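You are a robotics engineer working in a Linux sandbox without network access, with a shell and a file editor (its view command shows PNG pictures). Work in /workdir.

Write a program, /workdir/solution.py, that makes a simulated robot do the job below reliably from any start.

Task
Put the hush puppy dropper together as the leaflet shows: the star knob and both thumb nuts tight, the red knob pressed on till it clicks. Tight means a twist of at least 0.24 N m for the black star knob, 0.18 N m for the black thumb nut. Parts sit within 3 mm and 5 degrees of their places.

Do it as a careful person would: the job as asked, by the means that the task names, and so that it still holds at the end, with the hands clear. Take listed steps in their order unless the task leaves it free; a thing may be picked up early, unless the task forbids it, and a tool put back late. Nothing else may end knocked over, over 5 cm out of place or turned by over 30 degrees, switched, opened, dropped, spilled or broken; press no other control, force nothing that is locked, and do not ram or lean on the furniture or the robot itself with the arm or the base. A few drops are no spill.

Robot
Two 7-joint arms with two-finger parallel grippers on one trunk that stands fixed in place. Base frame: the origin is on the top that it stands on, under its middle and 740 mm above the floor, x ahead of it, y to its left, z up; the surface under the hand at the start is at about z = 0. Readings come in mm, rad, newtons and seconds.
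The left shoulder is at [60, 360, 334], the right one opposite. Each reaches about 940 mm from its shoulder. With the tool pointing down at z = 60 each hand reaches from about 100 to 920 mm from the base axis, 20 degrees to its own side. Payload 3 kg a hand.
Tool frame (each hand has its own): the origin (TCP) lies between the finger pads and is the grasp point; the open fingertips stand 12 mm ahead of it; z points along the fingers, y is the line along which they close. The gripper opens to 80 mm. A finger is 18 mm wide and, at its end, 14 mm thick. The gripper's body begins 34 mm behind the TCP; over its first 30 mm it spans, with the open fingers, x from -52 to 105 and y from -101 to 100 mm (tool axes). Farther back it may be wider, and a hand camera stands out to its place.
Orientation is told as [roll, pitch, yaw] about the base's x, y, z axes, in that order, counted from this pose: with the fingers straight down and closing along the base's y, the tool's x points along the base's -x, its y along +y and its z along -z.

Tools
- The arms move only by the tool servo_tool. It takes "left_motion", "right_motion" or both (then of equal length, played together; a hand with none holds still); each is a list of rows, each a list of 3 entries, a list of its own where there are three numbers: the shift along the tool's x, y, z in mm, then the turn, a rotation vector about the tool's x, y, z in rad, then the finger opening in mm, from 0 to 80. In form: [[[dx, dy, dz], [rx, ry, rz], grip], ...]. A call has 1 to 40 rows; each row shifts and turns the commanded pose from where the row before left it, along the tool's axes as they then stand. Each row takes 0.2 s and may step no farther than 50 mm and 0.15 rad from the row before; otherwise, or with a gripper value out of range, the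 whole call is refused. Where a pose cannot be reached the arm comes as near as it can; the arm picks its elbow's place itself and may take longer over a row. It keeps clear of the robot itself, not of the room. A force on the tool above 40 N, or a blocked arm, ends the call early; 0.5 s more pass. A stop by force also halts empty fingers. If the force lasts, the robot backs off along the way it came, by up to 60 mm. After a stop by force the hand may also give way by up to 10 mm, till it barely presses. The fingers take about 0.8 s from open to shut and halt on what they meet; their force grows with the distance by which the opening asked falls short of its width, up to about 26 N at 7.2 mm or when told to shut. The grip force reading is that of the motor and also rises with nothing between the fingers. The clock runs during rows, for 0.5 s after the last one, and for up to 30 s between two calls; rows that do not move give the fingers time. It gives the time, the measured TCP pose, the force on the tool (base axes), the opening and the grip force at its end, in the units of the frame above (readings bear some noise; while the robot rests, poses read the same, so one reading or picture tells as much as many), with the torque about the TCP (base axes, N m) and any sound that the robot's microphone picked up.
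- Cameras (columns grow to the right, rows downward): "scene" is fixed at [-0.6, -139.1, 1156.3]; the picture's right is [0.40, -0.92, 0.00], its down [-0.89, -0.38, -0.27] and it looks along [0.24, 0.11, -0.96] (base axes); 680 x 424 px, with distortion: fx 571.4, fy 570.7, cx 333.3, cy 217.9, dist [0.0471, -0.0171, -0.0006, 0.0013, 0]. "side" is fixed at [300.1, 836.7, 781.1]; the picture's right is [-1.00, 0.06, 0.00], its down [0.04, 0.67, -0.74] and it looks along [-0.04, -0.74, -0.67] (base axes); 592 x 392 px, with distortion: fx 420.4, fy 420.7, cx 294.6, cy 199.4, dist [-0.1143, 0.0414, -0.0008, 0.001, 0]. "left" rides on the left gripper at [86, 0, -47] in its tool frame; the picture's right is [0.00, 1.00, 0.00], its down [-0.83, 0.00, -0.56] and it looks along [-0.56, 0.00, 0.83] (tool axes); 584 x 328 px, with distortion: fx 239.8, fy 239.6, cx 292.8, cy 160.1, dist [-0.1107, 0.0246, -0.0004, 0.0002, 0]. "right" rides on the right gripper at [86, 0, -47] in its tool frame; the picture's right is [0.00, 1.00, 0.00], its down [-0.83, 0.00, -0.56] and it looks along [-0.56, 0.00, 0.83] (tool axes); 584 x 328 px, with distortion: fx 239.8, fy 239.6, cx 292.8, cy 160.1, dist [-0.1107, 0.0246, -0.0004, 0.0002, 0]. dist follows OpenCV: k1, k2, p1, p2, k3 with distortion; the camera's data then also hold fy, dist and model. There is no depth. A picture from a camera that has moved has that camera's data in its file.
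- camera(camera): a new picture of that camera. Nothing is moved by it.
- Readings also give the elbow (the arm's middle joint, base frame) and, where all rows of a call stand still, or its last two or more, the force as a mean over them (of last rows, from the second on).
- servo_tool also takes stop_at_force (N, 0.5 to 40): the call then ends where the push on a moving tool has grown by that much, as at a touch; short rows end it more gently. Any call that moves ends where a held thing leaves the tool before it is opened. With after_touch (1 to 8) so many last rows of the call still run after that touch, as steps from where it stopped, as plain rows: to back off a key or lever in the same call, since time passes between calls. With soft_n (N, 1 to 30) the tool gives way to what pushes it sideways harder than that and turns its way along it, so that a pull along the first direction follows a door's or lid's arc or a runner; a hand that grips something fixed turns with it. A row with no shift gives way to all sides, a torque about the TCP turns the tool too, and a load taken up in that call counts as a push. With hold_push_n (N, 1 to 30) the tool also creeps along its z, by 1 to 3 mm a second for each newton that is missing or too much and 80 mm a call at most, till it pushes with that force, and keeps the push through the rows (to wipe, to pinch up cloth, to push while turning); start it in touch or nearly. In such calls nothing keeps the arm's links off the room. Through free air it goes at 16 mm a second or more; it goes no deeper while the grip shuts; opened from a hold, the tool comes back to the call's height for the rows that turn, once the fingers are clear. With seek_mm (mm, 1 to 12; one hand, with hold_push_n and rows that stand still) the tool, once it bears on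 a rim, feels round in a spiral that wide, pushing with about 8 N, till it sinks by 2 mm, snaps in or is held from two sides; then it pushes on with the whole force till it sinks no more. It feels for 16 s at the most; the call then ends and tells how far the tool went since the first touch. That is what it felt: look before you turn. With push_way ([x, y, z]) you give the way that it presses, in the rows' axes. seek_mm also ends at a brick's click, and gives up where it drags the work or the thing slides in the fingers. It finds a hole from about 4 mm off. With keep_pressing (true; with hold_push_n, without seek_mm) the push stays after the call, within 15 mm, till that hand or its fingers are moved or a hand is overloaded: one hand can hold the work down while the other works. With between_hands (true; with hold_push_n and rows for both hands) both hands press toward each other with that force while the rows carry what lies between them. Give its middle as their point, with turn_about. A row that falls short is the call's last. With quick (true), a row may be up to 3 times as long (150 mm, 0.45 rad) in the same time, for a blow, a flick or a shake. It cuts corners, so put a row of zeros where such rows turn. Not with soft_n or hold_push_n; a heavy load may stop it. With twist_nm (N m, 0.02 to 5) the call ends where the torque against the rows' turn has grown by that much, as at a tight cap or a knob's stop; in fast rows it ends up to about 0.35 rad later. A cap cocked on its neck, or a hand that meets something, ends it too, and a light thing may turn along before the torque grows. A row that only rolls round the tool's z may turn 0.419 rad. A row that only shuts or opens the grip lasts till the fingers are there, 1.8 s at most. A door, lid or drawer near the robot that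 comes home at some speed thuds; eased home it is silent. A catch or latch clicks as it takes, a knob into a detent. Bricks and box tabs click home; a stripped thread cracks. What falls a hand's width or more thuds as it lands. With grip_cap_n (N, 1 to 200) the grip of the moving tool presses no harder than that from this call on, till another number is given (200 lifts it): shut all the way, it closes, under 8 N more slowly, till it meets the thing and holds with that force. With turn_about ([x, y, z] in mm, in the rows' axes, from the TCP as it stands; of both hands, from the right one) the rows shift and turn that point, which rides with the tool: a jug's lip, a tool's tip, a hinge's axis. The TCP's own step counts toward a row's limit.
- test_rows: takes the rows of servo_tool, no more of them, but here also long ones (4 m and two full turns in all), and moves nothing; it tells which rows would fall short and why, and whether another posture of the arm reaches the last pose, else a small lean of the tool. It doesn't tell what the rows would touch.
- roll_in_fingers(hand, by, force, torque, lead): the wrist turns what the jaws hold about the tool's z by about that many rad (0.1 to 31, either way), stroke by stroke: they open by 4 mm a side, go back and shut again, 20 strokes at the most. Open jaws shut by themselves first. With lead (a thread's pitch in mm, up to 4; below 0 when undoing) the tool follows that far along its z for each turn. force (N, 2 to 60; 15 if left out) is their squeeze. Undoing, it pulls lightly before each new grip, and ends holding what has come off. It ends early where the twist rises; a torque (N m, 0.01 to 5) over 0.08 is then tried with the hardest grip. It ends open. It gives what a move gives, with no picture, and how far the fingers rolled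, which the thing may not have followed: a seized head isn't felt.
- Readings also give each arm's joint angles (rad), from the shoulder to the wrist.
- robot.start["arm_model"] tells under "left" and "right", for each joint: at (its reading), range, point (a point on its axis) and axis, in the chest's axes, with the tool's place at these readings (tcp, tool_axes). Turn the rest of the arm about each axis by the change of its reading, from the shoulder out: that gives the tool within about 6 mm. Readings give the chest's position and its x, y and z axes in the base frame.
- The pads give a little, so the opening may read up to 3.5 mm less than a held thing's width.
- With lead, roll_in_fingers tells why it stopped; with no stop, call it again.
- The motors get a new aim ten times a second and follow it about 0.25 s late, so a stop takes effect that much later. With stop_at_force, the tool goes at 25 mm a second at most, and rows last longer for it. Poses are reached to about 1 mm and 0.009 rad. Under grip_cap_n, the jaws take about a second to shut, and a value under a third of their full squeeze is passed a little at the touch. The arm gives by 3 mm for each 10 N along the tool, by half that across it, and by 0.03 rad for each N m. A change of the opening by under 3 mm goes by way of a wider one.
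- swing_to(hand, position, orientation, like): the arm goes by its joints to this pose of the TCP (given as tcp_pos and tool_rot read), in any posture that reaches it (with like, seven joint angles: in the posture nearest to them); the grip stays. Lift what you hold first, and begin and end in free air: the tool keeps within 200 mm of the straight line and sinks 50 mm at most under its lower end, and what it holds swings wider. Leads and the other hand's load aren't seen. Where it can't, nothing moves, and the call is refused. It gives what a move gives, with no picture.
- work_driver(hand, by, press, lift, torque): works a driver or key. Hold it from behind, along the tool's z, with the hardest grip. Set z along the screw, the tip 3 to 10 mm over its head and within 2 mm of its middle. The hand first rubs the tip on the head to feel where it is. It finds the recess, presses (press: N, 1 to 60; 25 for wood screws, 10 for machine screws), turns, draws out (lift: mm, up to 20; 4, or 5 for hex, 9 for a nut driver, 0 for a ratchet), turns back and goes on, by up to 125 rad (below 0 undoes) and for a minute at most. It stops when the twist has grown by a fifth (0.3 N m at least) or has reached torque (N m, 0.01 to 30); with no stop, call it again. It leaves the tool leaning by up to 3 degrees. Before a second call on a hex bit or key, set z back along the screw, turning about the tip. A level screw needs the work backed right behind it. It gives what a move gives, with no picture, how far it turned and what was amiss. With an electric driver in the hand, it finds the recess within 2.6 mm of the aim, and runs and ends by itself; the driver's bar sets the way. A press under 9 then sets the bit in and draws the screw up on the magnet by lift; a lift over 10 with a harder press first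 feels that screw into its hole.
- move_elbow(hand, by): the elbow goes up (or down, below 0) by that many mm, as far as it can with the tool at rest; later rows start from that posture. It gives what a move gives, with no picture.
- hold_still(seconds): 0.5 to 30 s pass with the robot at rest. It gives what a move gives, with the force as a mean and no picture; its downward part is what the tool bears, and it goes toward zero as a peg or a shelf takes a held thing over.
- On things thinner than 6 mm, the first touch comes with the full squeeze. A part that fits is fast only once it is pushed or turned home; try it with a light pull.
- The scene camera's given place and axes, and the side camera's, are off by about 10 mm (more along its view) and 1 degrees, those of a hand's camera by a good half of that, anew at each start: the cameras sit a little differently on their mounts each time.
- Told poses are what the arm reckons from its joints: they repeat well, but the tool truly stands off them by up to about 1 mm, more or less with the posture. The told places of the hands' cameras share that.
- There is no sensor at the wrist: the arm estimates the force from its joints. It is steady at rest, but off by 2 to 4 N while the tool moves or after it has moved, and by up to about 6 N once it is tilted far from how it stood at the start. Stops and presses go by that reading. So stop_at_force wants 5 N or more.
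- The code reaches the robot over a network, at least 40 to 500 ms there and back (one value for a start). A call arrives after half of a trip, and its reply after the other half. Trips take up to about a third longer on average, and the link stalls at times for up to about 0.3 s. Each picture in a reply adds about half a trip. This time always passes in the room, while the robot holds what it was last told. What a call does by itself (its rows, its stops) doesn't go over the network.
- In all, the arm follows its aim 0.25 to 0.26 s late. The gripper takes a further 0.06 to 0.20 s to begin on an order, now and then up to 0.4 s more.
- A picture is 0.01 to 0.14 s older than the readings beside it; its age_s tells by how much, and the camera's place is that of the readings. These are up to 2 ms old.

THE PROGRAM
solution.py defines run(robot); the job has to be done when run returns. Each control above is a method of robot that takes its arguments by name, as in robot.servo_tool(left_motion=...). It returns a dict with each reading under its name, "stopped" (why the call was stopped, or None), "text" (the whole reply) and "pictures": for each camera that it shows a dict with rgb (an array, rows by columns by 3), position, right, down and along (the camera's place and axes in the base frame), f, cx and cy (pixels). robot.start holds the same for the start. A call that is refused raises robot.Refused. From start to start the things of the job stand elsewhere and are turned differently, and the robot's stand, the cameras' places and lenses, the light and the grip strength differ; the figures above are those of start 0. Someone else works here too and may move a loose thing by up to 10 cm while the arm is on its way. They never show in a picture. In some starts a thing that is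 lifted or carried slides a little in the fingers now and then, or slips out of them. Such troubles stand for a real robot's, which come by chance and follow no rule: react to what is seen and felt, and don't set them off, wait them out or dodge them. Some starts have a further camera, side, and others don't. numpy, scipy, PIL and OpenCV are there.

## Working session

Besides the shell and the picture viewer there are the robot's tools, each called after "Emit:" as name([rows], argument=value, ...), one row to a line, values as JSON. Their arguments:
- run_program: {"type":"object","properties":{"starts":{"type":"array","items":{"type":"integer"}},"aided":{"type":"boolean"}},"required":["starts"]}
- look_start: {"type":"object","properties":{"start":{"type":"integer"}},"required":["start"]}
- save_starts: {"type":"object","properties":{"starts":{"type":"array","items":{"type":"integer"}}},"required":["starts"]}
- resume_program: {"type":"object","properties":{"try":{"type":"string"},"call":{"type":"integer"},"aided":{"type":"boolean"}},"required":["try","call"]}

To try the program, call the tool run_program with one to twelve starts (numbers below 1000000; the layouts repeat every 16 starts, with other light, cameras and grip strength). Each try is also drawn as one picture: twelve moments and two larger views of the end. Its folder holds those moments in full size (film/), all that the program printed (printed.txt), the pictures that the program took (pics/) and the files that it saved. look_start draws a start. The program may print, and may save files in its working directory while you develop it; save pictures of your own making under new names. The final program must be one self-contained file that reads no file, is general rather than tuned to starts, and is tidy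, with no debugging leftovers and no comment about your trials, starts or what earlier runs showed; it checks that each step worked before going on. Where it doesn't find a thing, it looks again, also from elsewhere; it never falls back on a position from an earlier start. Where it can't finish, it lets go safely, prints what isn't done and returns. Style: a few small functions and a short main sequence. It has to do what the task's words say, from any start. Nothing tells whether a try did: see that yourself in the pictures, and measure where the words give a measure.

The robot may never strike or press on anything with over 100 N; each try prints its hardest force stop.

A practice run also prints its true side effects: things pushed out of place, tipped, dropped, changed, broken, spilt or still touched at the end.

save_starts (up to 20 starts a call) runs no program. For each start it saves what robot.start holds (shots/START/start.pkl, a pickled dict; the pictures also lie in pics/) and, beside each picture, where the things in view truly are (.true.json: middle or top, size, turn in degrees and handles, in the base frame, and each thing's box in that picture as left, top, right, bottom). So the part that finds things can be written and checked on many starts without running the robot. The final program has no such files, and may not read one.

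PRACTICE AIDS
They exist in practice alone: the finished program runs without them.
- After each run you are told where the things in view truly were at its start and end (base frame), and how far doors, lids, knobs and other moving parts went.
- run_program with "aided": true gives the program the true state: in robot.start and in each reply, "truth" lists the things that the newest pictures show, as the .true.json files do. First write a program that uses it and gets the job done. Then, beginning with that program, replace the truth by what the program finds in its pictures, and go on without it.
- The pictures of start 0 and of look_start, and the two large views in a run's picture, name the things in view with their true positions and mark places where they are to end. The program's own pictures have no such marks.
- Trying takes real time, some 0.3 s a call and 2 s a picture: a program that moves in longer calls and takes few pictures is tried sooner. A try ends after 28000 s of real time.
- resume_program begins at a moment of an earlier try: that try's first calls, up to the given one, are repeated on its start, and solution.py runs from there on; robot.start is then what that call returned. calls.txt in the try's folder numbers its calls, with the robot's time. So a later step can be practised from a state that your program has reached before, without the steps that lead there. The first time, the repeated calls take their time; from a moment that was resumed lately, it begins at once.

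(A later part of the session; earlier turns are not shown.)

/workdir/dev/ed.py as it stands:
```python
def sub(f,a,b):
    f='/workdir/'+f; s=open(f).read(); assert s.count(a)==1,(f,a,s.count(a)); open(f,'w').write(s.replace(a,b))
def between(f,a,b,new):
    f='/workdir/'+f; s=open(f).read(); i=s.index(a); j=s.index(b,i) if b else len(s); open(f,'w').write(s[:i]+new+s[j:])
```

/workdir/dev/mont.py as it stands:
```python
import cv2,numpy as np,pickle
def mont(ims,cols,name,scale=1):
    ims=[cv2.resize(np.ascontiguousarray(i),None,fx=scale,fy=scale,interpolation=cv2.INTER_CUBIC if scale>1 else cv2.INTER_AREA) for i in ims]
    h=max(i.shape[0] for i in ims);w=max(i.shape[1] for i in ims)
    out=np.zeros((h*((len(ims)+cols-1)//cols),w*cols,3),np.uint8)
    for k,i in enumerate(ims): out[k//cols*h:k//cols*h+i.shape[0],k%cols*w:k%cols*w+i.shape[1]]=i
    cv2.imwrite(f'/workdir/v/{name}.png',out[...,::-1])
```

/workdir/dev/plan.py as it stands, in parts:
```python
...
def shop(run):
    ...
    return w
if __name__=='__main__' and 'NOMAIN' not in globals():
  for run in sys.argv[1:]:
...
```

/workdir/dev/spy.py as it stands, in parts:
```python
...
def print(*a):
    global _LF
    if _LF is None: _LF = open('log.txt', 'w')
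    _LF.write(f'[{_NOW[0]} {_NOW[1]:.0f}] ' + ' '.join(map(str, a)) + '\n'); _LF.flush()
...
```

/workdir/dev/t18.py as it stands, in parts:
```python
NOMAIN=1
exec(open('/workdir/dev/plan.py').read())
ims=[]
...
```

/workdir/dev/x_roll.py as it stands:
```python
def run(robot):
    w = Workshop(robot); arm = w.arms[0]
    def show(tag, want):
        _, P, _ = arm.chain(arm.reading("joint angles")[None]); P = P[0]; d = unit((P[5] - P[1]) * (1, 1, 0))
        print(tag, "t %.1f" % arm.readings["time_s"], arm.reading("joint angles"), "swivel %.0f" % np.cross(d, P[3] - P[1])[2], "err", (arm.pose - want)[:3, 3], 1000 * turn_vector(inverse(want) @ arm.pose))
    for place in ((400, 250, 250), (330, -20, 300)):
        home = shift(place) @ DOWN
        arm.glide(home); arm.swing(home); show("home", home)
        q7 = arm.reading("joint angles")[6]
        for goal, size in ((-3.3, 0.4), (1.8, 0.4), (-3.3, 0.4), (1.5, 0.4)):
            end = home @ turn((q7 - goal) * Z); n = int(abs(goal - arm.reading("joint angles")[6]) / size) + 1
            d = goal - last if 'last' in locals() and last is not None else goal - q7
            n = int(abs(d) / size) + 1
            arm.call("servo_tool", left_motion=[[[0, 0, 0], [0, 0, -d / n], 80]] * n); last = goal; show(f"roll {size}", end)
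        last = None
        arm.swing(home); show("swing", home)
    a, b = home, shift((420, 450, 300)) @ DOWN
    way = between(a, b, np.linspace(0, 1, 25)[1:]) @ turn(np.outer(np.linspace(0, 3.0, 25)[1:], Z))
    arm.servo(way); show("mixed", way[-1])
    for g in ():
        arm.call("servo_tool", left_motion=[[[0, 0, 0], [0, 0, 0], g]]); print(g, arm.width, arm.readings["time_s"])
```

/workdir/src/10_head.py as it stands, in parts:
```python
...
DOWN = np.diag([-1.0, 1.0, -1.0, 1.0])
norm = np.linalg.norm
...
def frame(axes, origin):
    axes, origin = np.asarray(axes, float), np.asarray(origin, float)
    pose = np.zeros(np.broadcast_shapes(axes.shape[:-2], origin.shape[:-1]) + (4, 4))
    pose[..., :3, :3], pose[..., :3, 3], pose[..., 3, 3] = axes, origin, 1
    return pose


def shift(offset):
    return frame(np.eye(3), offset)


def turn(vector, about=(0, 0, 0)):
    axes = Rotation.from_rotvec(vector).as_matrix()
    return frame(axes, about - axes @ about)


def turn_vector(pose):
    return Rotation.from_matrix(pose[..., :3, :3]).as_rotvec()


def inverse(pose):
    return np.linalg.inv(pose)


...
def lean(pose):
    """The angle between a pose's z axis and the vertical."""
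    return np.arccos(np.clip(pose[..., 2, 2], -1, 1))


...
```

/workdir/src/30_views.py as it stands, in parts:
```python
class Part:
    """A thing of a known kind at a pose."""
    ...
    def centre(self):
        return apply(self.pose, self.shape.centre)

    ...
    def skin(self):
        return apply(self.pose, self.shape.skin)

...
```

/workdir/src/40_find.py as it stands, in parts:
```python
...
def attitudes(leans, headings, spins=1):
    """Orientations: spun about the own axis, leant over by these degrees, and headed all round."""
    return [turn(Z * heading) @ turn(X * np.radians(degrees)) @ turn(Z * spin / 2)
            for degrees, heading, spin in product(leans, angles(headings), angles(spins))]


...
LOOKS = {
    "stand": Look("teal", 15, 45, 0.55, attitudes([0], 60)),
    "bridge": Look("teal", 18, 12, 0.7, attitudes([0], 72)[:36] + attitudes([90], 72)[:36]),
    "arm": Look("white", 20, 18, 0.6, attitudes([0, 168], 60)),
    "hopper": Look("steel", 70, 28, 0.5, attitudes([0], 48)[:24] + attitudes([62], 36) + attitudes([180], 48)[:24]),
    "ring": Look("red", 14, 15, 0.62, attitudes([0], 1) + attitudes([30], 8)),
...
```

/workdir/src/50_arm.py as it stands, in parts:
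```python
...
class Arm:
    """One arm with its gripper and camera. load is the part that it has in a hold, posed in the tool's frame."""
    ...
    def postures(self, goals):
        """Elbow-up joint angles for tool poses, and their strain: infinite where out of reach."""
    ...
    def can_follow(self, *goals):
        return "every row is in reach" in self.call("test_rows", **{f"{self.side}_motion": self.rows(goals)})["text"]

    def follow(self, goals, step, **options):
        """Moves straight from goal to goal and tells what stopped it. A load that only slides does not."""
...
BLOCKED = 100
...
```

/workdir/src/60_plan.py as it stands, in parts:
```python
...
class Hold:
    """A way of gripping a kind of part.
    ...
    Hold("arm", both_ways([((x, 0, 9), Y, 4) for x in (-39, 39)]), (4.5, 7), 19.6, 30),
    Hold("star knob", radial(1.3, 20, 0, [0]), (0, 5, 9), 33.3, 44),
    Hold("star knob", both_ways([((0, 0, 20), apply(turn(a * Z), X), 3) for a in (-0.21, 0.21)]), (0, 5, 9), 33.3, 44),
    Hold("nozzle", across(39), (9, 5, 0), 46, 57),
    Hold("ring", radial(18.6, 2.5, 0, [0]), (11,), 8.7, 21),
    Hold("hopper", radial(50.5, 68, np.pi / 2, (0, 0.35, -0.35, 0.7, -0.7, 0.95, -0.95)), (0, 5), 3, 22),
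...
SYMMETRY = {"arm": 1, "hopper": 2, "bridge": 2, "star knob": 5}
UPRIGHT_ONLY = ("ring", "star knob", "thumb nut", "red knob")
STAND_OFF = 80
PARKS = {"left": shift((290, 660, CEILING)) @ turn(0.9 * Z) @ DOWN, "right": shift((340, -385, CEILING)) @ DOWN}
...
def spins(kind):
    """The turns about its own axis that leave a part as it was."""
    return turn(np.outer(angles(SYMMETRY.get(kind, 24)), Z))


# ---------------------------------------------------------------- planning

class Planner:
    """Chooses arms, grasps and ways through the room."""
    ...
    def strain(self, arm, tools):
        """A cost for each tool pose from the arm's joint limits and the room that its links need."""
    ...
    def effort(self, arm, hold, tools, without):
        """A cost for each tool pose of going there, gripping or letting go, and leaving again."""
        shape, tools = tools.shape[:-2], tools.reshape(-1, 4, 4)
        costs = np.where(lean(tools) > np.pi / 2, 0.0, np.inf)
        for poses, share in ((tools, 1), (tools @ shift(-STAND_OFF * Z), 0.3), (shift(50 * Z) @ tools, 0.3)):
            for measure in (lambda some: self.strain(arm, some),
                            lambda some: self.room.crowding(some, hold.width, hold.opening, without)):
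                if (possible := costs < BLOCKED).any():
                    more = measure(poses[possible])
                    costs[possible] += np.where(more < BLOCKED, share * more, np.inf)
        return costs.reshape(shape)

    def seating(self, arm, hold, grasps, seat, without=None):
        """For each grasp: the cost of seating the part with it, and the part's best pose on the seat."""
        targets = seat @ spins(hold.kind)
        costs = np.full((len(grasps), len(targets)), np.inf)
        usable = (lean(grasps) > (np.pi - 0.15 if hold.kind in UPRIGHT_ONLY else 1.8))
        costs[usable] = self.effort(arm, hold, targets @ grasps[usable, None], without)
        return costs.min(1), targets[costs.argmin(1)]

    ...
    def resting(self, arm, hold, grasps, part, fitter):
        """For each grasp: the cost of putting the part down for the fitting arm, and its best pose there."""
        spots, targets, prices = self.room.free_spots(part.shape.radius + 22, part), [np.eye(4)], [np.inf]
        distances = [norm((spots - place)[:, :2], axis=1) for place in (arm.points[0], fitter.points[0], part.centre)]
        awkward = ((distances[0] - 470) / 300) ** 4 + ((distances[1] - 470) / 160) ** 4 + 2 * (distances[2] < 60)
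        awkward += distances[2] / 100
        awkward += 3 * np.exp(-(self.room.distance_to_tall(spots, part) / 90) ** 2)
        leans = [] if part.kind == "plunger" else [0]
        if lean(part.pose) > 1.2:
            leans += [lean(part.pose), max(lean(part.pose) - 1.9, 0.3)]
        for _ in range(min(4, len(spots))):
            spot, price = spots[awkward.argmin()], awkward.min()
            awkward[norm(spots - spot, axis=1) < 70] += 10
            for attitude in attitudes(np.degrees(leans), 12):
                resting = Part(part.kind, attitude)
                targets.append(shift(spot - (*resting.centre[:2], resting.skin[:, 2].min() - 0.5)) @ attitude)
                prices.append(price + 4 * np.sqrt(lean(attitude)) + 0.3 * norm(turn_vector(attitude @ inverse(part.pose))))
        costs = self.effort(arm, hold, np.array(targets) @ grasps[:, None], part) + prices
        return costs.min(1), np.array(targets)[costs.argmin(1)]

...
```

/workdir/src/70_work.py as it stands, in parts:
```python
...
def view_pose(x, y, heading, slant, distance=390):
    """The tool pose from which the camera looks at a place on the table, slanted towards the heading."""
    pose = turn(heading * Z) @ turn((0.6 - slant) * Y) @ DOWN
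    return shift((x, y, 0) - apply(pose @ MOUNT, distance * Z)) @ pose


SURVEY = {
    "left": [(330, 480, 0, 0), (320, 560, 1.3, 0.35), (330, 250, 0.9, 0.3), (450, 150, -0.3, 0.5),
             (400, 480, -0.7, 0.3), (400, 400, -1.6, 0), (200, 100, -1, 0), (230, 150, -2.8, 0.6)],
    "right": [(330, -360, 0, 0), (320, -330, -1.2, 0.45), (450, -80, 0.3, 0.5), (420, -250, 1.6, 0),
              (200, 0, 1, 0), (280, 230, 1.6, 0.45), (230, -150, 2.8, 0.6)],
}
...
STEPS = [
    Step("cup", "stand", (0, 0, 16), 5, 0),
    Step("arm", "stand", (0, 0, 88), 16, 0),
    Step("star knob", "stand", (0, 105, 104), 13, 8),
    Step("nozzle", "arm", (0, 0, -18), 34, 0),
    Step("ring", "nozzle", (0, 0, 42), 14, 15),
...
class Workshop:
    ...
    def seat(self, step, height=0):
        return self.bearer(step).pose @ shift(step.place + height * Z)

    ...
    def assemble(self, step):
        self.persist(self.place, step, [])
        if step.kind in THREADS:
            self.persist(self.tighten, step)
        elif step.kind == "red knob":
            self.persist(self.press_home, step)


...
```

View /workdir/v/a.png

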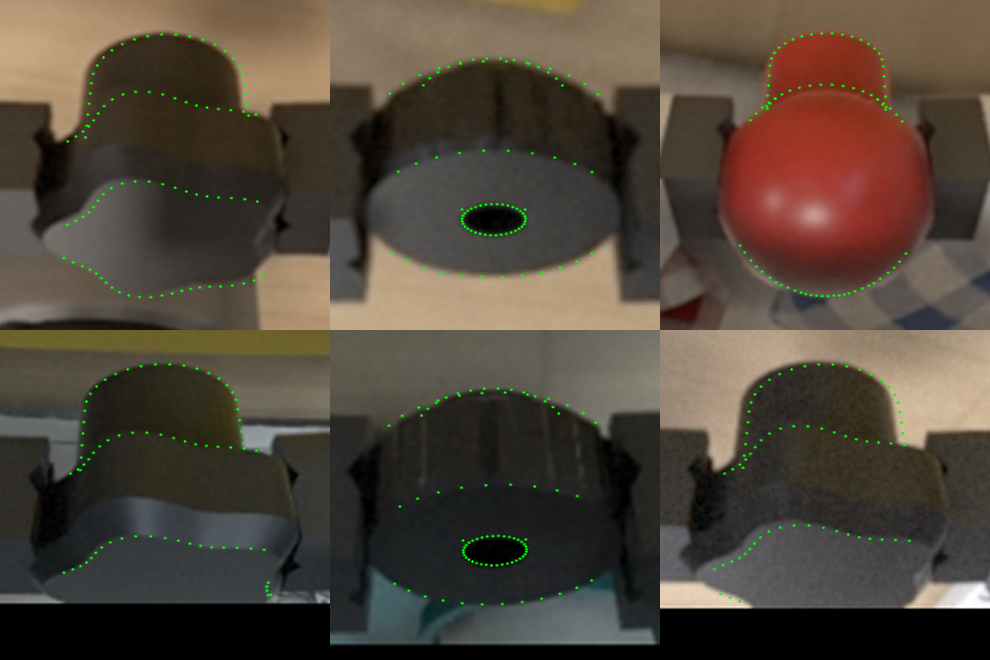

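```bash
cd /workdir && sed -i 's/radial(1.3, 20, 0, \[0\])/radial(0.6, 20, 0, [0])/' src/60_plan.py && cat > dev/fake.py <<'EOF'
# kinematic end-to-end test without pictures: fake.py RUNS
NOMAIN=1
exec(open('/workdir/dev/plan.py').read())
class Fake:
    class Refused(Exception): pass
    def __init__(s,w): s.w=w; s.A={a.side:a for a in w.arms}; s.t=0; s.worst=[]
    def put(s,h,P,g=None):
        a=s.A[h]; q,c=a.postures(P[None]); r={f'{h}_tcp_pos':P[:3,3],f'{h}_tool_rot':Rotation.from_matrix((P@DOWN)[:3,:3]).as_euler('xyz'),f'{h}_joint angles':q[0],'stopped':None,'text':''}
        if g is not None: r[f'{h}_gripper_width']=max(g,a.hold.width if a.hold else 0)
        return r
    def servo_tool(s,**k):
        h='left' if 'left_motion' in k else 'right'; a=s.A[h]; P=a.pose; W=[P]
        for d,r,g in k[h+'_motion']:
            assert norm(d)<=50 and (norm(r)<=.15 or abs(r[2])<=.419 and norm(r[:2])==0); P=P@shift(d)@turn(r); W.append(P)
        s.t+=.2*len(W)+.9; s.check(a,W); return s.put(h,P,g)
    def check(s,a,W):
        W=np.array(W)[1:]; st=s.w.planner.strain(a,W)
        if st.max()>=BLOCKED: s.worst.append(f"strain {a.side} {W[st.argmax(),:3,3].round()} {st.max():.0f}")
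    def swing_to(s,hand,position,orientation,like):
        P=frame(Rotation.from_euler('xyz',orientation).as_matrix(),position)@DOWN; s.t+=2.5; return s.put(hand,P)
    def test_rows(s,**k): assert len(list(k.values())[0])<=40; return {'text':'every row is in reach'}
def fakeshop(run):
    w=shop(run); f=Fake(w)
    for a in w.arms: a.robot=f; a.look=lambda:None
    w.look_round=lambda *a:[None]; w.measure_load=w.measure_assembly=lambda *a:None
    def inspect(arm,step,part,hi): 
        seats=w.seat(step)@spins(part.kind); part.pose=seats[norm(seats-part.pose,axis=(1,2)).argmin()]; return True
    w.inspect=inspect; w.tighten=w.press_home=lambda *a:True
    go=w.let_go
    def let_go(arm):
        had=arm.load; go(arm)
        if had and 0.05<lean((p:=w.room.loose[0]).pose)<0.9:
            p.pose=shift((*p.centre[:2],p.skin[:,2].min()-.5))
    w.let_go=let_go
    feel=Arm.feel
    return w,f
settle=lambda part,*a:part; likeness=lambda *a:1; versus=lambda p:''
Arm.feel=lambda s,goal,force=6:bool(s.follow([shift((4 if force==5 else 3)*Z)@goal if s.load else goal],25))
def show(*a):
    t=' '.join(map(str,a))
    if t.startswith('choose') and float(a[3].split()[1])>7 or t.startswith('cruise') and float(a[3])>3 or t.startswith(('Setback','A view')): builtins.print('  ',t[:150])
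if __name__=='__main__' and 'NOFAKE' not in globals():
  for run in sys.argv[1:]:
    w,f=fakeshop(run); T=time.time(); print=show; builtins.print(run)
    for a in w.arms: a.readings.update(f.put(a.side,view_pose(*SURVEY[a.side][-1]) if a.side=='right' else PARKS['left']))
    for step in STEPS:
        TRIES=3
        try: w.assemble(step)
        except Setback as e:
            builtins.print('   FAILED',step.kind); w.room.seated.append(Part(step.kind,w.seat(step)))
            if any(a.load for a in w.arms):
                for a in w.arms: a.load=a.hold=None
            else: w.room.loose.remove(next(p for p in w.room.loose if p.kind==step.kind))
        if f.worst: builtins.print('  ',step.kind,f.worst[:2]); f.worst=[]
    builtins.print('   sim %.0f cpu %.0f'%(f.t,time.time()-T))
EOF
cat > dev/all.sh <<'EOF'
export OMP_NUM_THREADS=1 OPENBLAS_NUM_THREADS=1; cd /workdir
python3 $1 015_start{2,6,8,10,14,11} 008_start13 007_start0 > /tmp/o1 2>&1 & python3 $1 007_start{1,3,4,5,7,9,12,15} > /tmp/o2 2>&1; wait; cat /tmp/o1 /tmp/o2 | uniq
EOF
bash dev/all.sh dev/fake.py
```

```text
015_start2
   choose cup left total 7.6 direct fitter right 2.8 tilt 45 world 45 [ 0. -4. 22.]
   sim 635 cpu 59
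015_start6
   choose thumb nut right total 11.7 STAGED fitter right 0.1 tilt 15 world 15 [ 0.  2. 16.]
   sim 598 cpu 52
015_start8
   choose thumb nut left total 7.1 STAGED fitter right 0.7 tilt 15 world 15 [ 0. -2. 16.]
   choose red knob right total 8.9 STAGED fitter right 0.1 tilt 45 world 45 [ 0.  0. 22.]
   sim 729 cpu 65
015_start10
   sim 582 cpu 42
015_start14
   Setback with the cup: the right arm finds no way
   choose thumb nut left total inf STAGED fitter right 0.1 tilt 45 world 45 [ 0.  4. 13.]
   Setback with the thumb nut: no hand can get at the thumb nut
   choose thumb nut left total inf STAGED fitter right 0.1 tilt 45 world 45 [ 0.  4. 13.]
   Setback with the thumb nut: no hand can get at the thumb nut
   choose thumb nut left total inf STAGED fitter right 0.1 tilt 45 world 45 [ 0.  4. 13.]
   Setback with the thumb nut: no hand can get at the thumb nut
   FAILED thumb nut
   sim 503 cpu 44
015_start11
   choose thumb nut left total inf STAGED fitter right 0.1 tilt 45 world 45 [ 0.  4. 13.]
   Setback with the thumb nut: no hand can get at the thumb nut
   choose thumb nut left total inf STAGED fitter right 0.1 tilt 45 world 45 [ 0.  4. 13.]
   Setback with the thumb nut: no hand can get at the thumb nut
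   choose thumb nut left total inf STAGED fitter right 0.1 tilt 45 world 45 [ 0.  4. 13.]
   Setback with the thumb nut: no hand can get at the thumb nut
   FAILED thumb nut
   sim 483 cpu 37
008_start13
   choose star knob right total 12.8 STAGED fitter right 0.0 tilt 90 world 20 [ 1.  9. 20.]
   choose star knob right total 11.5 STAGED fitter right 0.0 tilt 75 world 2 [ 1.  0. 20.]
   choose star knob right total 11.3 STAGED fitter right 0.0 tilt 75 world 2 [ 1.  0. 20.]
   FAILED star knob
   sim 626 cpu 63
007_start0
   sim 636 cpu 51
007_start1
   choose hopper left total 14.5 direct fitter right 0.0 tilt 30 world 40 [-41.  29.  68.]
   sim 586 cpu 52
007_start3
   choose thumb nut left total 9.3 STAGED fitter right 0.1 tilt 15 world 15 [ 0.  3. 20.]
   sim 602 cpu 45
007_start4
   choose spring right total 88.0 STAGED fitter right 1.3 tilt 90 world 6 [ 0.  5. 20.]
   choose thumb nut right total 9.0 STAGED fitter right 0.1 tilt 15 world 15 [ 0.  2. 18.]
   choose thumb nut left total inf STAGED fitter right 0.1 tilt 45 world 15 [ 0.  4. 13.]
   Setback with the thumb nut: no hand can get at the thumb nut
   choose thumb nut left total inf STAGED fitter right 0.1 tilt 45 world 15 [ 0.  4. 13.]
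   Setback with the thumb nut: no hand can get at the thumb nut
   choose thumb nut left total inf STAGED fitter right 0.1 tilt 45 world 15 [ 0.  4. 13.]
   Setback with the thumb nut: no hand can get at the thumb nut
   FAILED thumb nut
   sim 589 cpu 49
007_start5
   choose star knob right total 7.7 STAGED fitter right 0.1 tilt 15 world 15 [ 1.  0. 20.]
   sim 589 cpu 46
007_start7
   sim 547 cpu 39
007_start9
   choose thumb nut right total 13.1 STAGED fitter right 0.1 tilt 15 world 15 [ 0.  2. 16.]
   sim 635 cpu 45
007_start12
   choose thumb nut right total 9.1 STAGED fitter left 0.1 tilt 30 world 30 [ 0. -5. 19.]
   choose thumb nut right total 7.4 direct fitter right 0.1 tilt 0 world 0 [ 0.  0. 14.]
   choose red knob left total 9.0 STAGED fitter left 0.2 tilt 30 world 30 [ 0.  0. 22.]
   choose red knob right total 7.6 STAGED fitter left 0.2 tilt 15 world 15 [ 0.  0. 22.]
   sim 741 cpu 61
007_start15
   choose nozzle left total 19.3 STAGED fitter left 0.3 tilt 90 world 37 [ 0.  9. 39.]
   choose nozzle left total 14.0 STAGED fitter left 0.3 tilt 105 world 22 [ 0.  9. 37.]
   choose nozzle left total 13.5 STAGED fitter left 0.3 tilt 105 world 22 [ 0.  9. 37.]
   FAILED nozzle
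   cruise left 2 9.2 [[372.0, -297.0, 84.0], [337.0, 52.0, 278.0], [337.0, 52.0, 272.0]]
   thumb nut ['strain left [ 366. -239.  205.] 116']
   choose thumb nut left total 7.5 STAGED fitter left 0.1 tilt 15 world 15 [ 0.  2. 18.]
   sim 628 cpu 55
```

```bash
cd /workdir && cat > /tmp/e.py <<'EOF'
exec(open('/workdir/dev/ed.py').read())
P='src/60_plan.py'
sub(P,'''UPRIGHT_ONLY = ("ring", "star knob", "thumb nut", "red knob")
''','')
sub(P,'usable = (lean(grasps) > (np.pi - 0.15 if hold.kind in UPRIGHT_ONLY else 1.8))','usable = lean(grasps) > (np.pi - 0.15 if hold.kind == "ring" else 1.4)')
sub(P,'np.where(lean(tools) > np.pi / 2, 0.0, np.inf)','np.where(lean(tools) > 1.4, 0.0, np.inf)')
sub(P,'''    Hold("ring"''','''    Hold("nozzle", [((0, 0, 52), X, 3)], (4, 8), 30, 38),
    Hold("ring"''')
sub(P,'''

# ---------------------------------------------------------------- planning''','''

@cache
def final_lean(kind, degrees):
    """The lean at which a part comes to rest when it is set down with about this one."""
    def height(angle):
        part = Part(kind, turn(np.radians(angle) * X))
        return part.centre[2] - part.skin[:, 2].min()

    degrees = 5 * round(degrees / 5) + 5
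    while (lower := min((degrees, degrees - 5, degrees + 5), key=height)) != degrees:
        degrees = lower
    return np.radians(abs(degrees))


# ---------------------------------------------------------------- planning''')
between(P,'        leans = [] if','        for _ in range(min(4','''        leans = np.unique(np.maximum(np.round(np.degrees(lean(part.pose)), -1) - (0, 45, 60, 75, 180), 0))
''')
sub(P,'attitudes(np.degrees(leans), 12)','attitudes(leans, 12)')
sub(P,'''                prices.append(price + 4 * np.sqrt(lean(attitude)) + 0.3 * norm(turn_vector(attitude @ inverse(part.pose))))''',
'''                final = final_lean(part.kind, round(np.degrees(lean(attitude))))
                prices.append(price + 6 * np.sqrt(final) + 2 * abs(final - lean(attitude))
                              + 0.3 * norm(turn_vector(attitude @ inverse(part.pose))))''')
EOF
python3 /tmp/e.py; export OMP_NUM_THREADS=1 OPENBLAS_NUM_THREADS=1; python3 - <<'EOF'
exec(open('/workdir/dev/lib.py').read())
for k in LOOKS: print(k,[round(np.degrees(final_lean(k,d))) for d in range(0,181,10)])
EOF
python3 dev/why.py 015_start14:9 015_start14:10 015_start11:9 015_start11:10 007_start4:10 007_start4:7
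```

```text
stand [0, 0, 0, 0, 0, 0, 0, 0, 140, 140, 140, 140, 140, 140, 140, 140, 140, 140, 140]
bridge [0, 0, 0, 0, 0, 0, 0, 90, 90, 90, 90, 180, 180, 180, 180, 180, 180, 180, 180]
arm [0, 0, 0, 0, 0, 0, 0, 0, 90, 90, 190, 190, 190, 190, 190, 190, 190, 190, 190]
hopper [0, 0, 0, 60, 60, 60, 60, 60, 60, 60, 60, 60, 155, 155, 155, 155, 155, 155, 205]
ring [0, 0, 0, 0, 0, 0, 0, 0, 0, 180, 180, 180, 180, 180, 180, 180, 180, 180, 180]
plunger [95, 95, 95, 95, 95, 95, 95, 95, 95, 95, 95, 95, 95, 95, 95, 95, 95, 95, 265]
red knob [0, 0, 0, 75, 75, 75, 75, 75, 75, 75, 75, 75, 75, 75, 75, 75, 75, 180, 180]
cup [0, 0, 0, 0, 0, 0, 0, 85, 85, 85, 85, 85, 180, 180, 180, 180, 180, 180, 180]
nozzle [0, 0, 75, 75, 75, 75, 75, 75, 75, 75, 75, 75, 125, 125, 125, 180, 180, 180, 180]
thumb nut [0, 0, 0, 0, 0, 0, 0, 0, 0, 0, 180, 180, 180, 180, 180, 180, 180, 180, 180]
star knob [0, 0, 0, 0, 75, 75, 75, 75, 75, 75, 75, 75, 75, 180, 180, 180, 180, 180, 180]
spring [0, 0, 0, 90, 90, 90, 90, 90, 90, 90, 90, 90, 90, 90, 90, 180, 180, 180, 180]
thumb nut left [((), 76), (('floor0',), 390), (('floor4',), 59), (('ik',), 12), (('floor4', 'ik'), 48)]
thumb nut right [((), 73), (('floor0',), 366), (('floor4',), 90), (('ik',), 15), (('floor0', 'ik'), 71)]
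thumb nut left [(('ik',), 5), (('ik', 'trunk'), 192), (('hopper', 'ik'), 78), (('floor4', 'ik'), 9), (('floor4', 'ik', 'trunk'), 102)]
thumb nut right [(('hopper',), 39), (('trunk',), 12), (('ik',), 5), (('links', 'trunk'), 158), (('hopper', 'links'), 39)]
thumb nut left [(('floor4',), 28), (('links',), 27), (('ik',), 2), (('links', 'trunk'), 267), (('floor0', 'links'), 23)]
thumb nut right [(('ik',), 30), (('ik', 'trunk'), 282), (('floor4', 'ik'), 46), (('floor0', 'ik'), 32), (('floor0', 'ik', 'trunk'), 136)]
thumb nut left [((), 198), (('floor0',), 65), (('red knob',), 46), (('floor4',), 44), (('ik',), 39)]
thumb nut right [((), 87), (('ik',), 165), (('floor4',), 80), (('floor0',), 71), (('red knob',), 13)]
thumb nut left [(('floor0',), 3), (('floor4',), 1), (('floor4', 'ik'), 12), (('floor4', 'pegs'), 8), (('floor0', 'ik'), 4)]
thumb nut right [(('floor0',), 4), (('floor4', 'pegs'), 19), (('floor4', 'ik'), 13), (('floor0', 'stand'), 12), (('floor0', 'ik'), 3)]
spring left [((), 6), (('floor0',), 136), (('floor4',), 13), (('ik',), 2), (('floor0', 'ik'), 113)]
spring right [((), 6), (('floor0',), 181), (('floor4',), 9), (('ik',), 2), (('floor0', 'ik'), 69)]
```

```bash
cd /workdir && ls -la . src dev && cat build.sh && wc -l src/*
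```

```text
.:
total 124
drwxr-xr-x  9 agent agent  4096 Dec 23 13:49 .
drwxr-xr-x 22 root  root   4096 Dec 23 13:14 ..
-rwxr-xr-x  1 agent agent   337 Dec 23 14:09 build.sh
drwxr-xr-x  2 agent agent  4096 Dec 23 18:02 dev
drwxr-xr-x  2 agent agent  4096 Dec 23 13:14 pics
drwxr-xr-x 49 agent agent  4096 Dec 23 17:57 runs
drwxr-xr-x 30 agent agent  4096 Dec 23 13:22 shots
-rw-r--r--  1 agent agent 76916 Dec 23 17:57 solution.py
drwxr-xr-x  2 agent agent  4096 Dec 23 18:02 src
drwxr-xr-x  3 agent agent  4096 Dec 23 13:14 start0
-rw-r--r--  1 agent agent   743 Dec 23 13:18 tab.py
drwxr-xr-x  2 agent agent  4096 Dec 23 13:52 v

dev:
total 212
drwxr-xr-x 2 agent agent 4096 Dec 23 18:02 .
drwxr-xr-x 9 agent agent 4096 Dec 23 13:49 ..
-rwxr-xr-x 1 agent agent  298 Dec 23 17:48 L
-rw-r--r-- 1 agent agent  278 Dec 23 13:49 M6_0.pkl
-rw-r--r-- 1 agent agent  278 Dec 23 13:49 M6_1.pkl
-rw-r--r-- 1 agent agent  278 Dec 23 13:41 X6.pkl
-rw-r--r-- 1 agent agent  227 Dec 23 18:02 all.sh
-rw-r--r-- 1 agent agent 2121 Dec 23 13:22 base0.py
-rw-r--r-- 1 agent agent 2999 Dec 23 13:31 cal0.py
-rw-r--r-- 1 agent agent  914 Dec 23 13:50 dims.py
-rw-r--r-- 1 agent agent  642 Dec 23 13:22 e1.py
-rw-r--r-- 1 agent agent 1811 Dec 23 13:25 e2.py
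-rw-r--r-- 1 agent agent 2446 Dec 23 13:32 e3.py
-rw-r--r-- 1 agent agent 2861 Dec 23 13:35 e4.py
-rw-r--r-- 1 agent agent  733 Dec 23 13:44 e5.py
-rw-r--r-- 1 agent agent  273 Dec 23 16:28 ed.py
-rw-r--r-- 1 agent agent 3168 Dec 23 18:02 fake.py
-rw-r--r-- 1 agent agent 2367 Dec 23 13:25 kin0.py
-rw-r--r-- 1 agent agent 2843 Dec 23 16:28 lib.py
-rw-r--r-- 1 agent agent  137 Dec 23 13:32 logp.py
-rw-r--r-- 1 agent agent  500 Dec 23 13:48 m1.py
-rw-r--r-- 1 agent agent  492 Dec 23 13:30 mont.py
-rw-r--r-- 1 agent agent  623 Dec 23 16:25 oracle.py
-rw-r--r-- 1 agent agent 1822 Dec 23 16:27 oracle2.py
-rw-r--r-- 1 agent agent 1631 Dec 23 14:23 plan.py
-rw-r--r-- 1 agent agent 1386 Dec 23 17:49 slips.py
-rw-r--r-- 1 agent agent 3564 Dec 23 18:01 spy.py
-rw-r--r-- 1 agent agent  709 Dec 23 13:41 t1.py
-rw-r--r-- 1 agent agent  337 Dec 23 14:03 t10.py
-rw-r--r-- 1 agent agent  904 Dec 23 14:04 t11.py
-rw-r--r-- 1 agent agent  511 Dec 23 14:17 t12.py
-rw-r--r-- 1 agent agent 1056 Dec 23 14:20 t13.py
-rw-r--r-- 1 agent agent  458 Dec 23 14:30 t14.py
-rw-r--r-- 1 agent agent  558 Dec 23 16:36 t15.py
-rw-r--r-- 1 agent agent  695 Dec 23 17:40 t16.py
-rw-r--r-- 1 agent agent  836 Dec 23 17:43 t17.py
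-rw-r--r-- 1 agent agent  594 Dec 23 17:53 t18.py
-rw-r--r-- 1 agent agent  442 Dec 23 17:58 t19.py
-rw-r--r-- 1 agent agent 1414 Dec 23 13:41 t2.py
-rw-r--r-- 1 agent agent  685 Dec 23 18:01 t20.py
-rw-r--r-- 1 agent agent  736 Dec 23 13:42 t3.py
-rw-r--r-- 1 agent agent 1071 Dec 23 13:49 t4.py
-rw-r--r-- 1 agent agent  871 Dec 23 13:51 t5.py
-rw-r--r-- 1 agent agent 2575 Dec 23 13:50 t6.py
-rw-r--r-- 1 agent agent  907 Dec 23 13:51 t7.py
-rw-r--r-- 1 agent agent 2211 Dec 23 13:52 t8.py
-rw-r--r-- 1 agent agent  975 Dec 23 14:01 t9.py
-rw-r--r-- 1 agent agent 2246 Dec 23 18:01 truth.py
-rw-r--r-- 1 agent agent 1589 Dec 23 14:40 why.py
-rw-r--r-- 1 agent agent   11 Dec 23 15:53 x_opt.py
-rw-r--r-- 1 agent agent 1012 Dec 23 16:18 x_oracle.py
-rw-r--r-- 1 agent agent 1596 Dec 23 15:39 x_ring.py
-rw-r--r-- 1 agent agent 1422 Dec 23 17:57 x_roll.py

src:
total 96
drwxr-xr-x 2 agent agent  4096 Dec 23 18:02 .
drwxr-xr-x 9 agent agent  4096 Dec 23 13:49 ..
-rw-r--r-- 1 agent agent  2537 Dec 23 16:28 10_head.py
-rw-r--r-- 1 agent agent  8059 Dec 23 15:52 20_shapes.py
-rw-r--r-- 1 agent agent 12747 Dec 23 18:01 30_views.py
-rw-r--r-- 1 agent agent  7372 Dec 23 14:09 40_find.py
-rw-r--r-- 1 agent agent 14064 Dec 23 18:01 50_arm.py
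-rw-r--r-- 1 agent agent 16054 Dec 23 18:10 60_plan.py
-rw-r--r-- 1 agent agent 17180 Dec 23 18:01 70_work.py
#!/bin/bash
# ./build.sh -> final (dev lines stripped); ./build.sh dev [extra files] -> with harness
cd /workdir
if [ "$1" = dev ]; then shift; cat src/*.py "$@" dev/truth.py dev/spy.py > solution.py; else cat src/*.py | grep -v '# dev$' > solution.py; fi
python3 -c "import ast;ast.parse(open('solution.py').read())"; wc -l solution.py
   86 src/10_head.py
  149 src/20_shapes.py
  246 src/30_views.py
  134 src/40_find.py
  254 src/50_arm.py
  279 src/60_plan.py
  340 src/70_work.py
 1488 total
```

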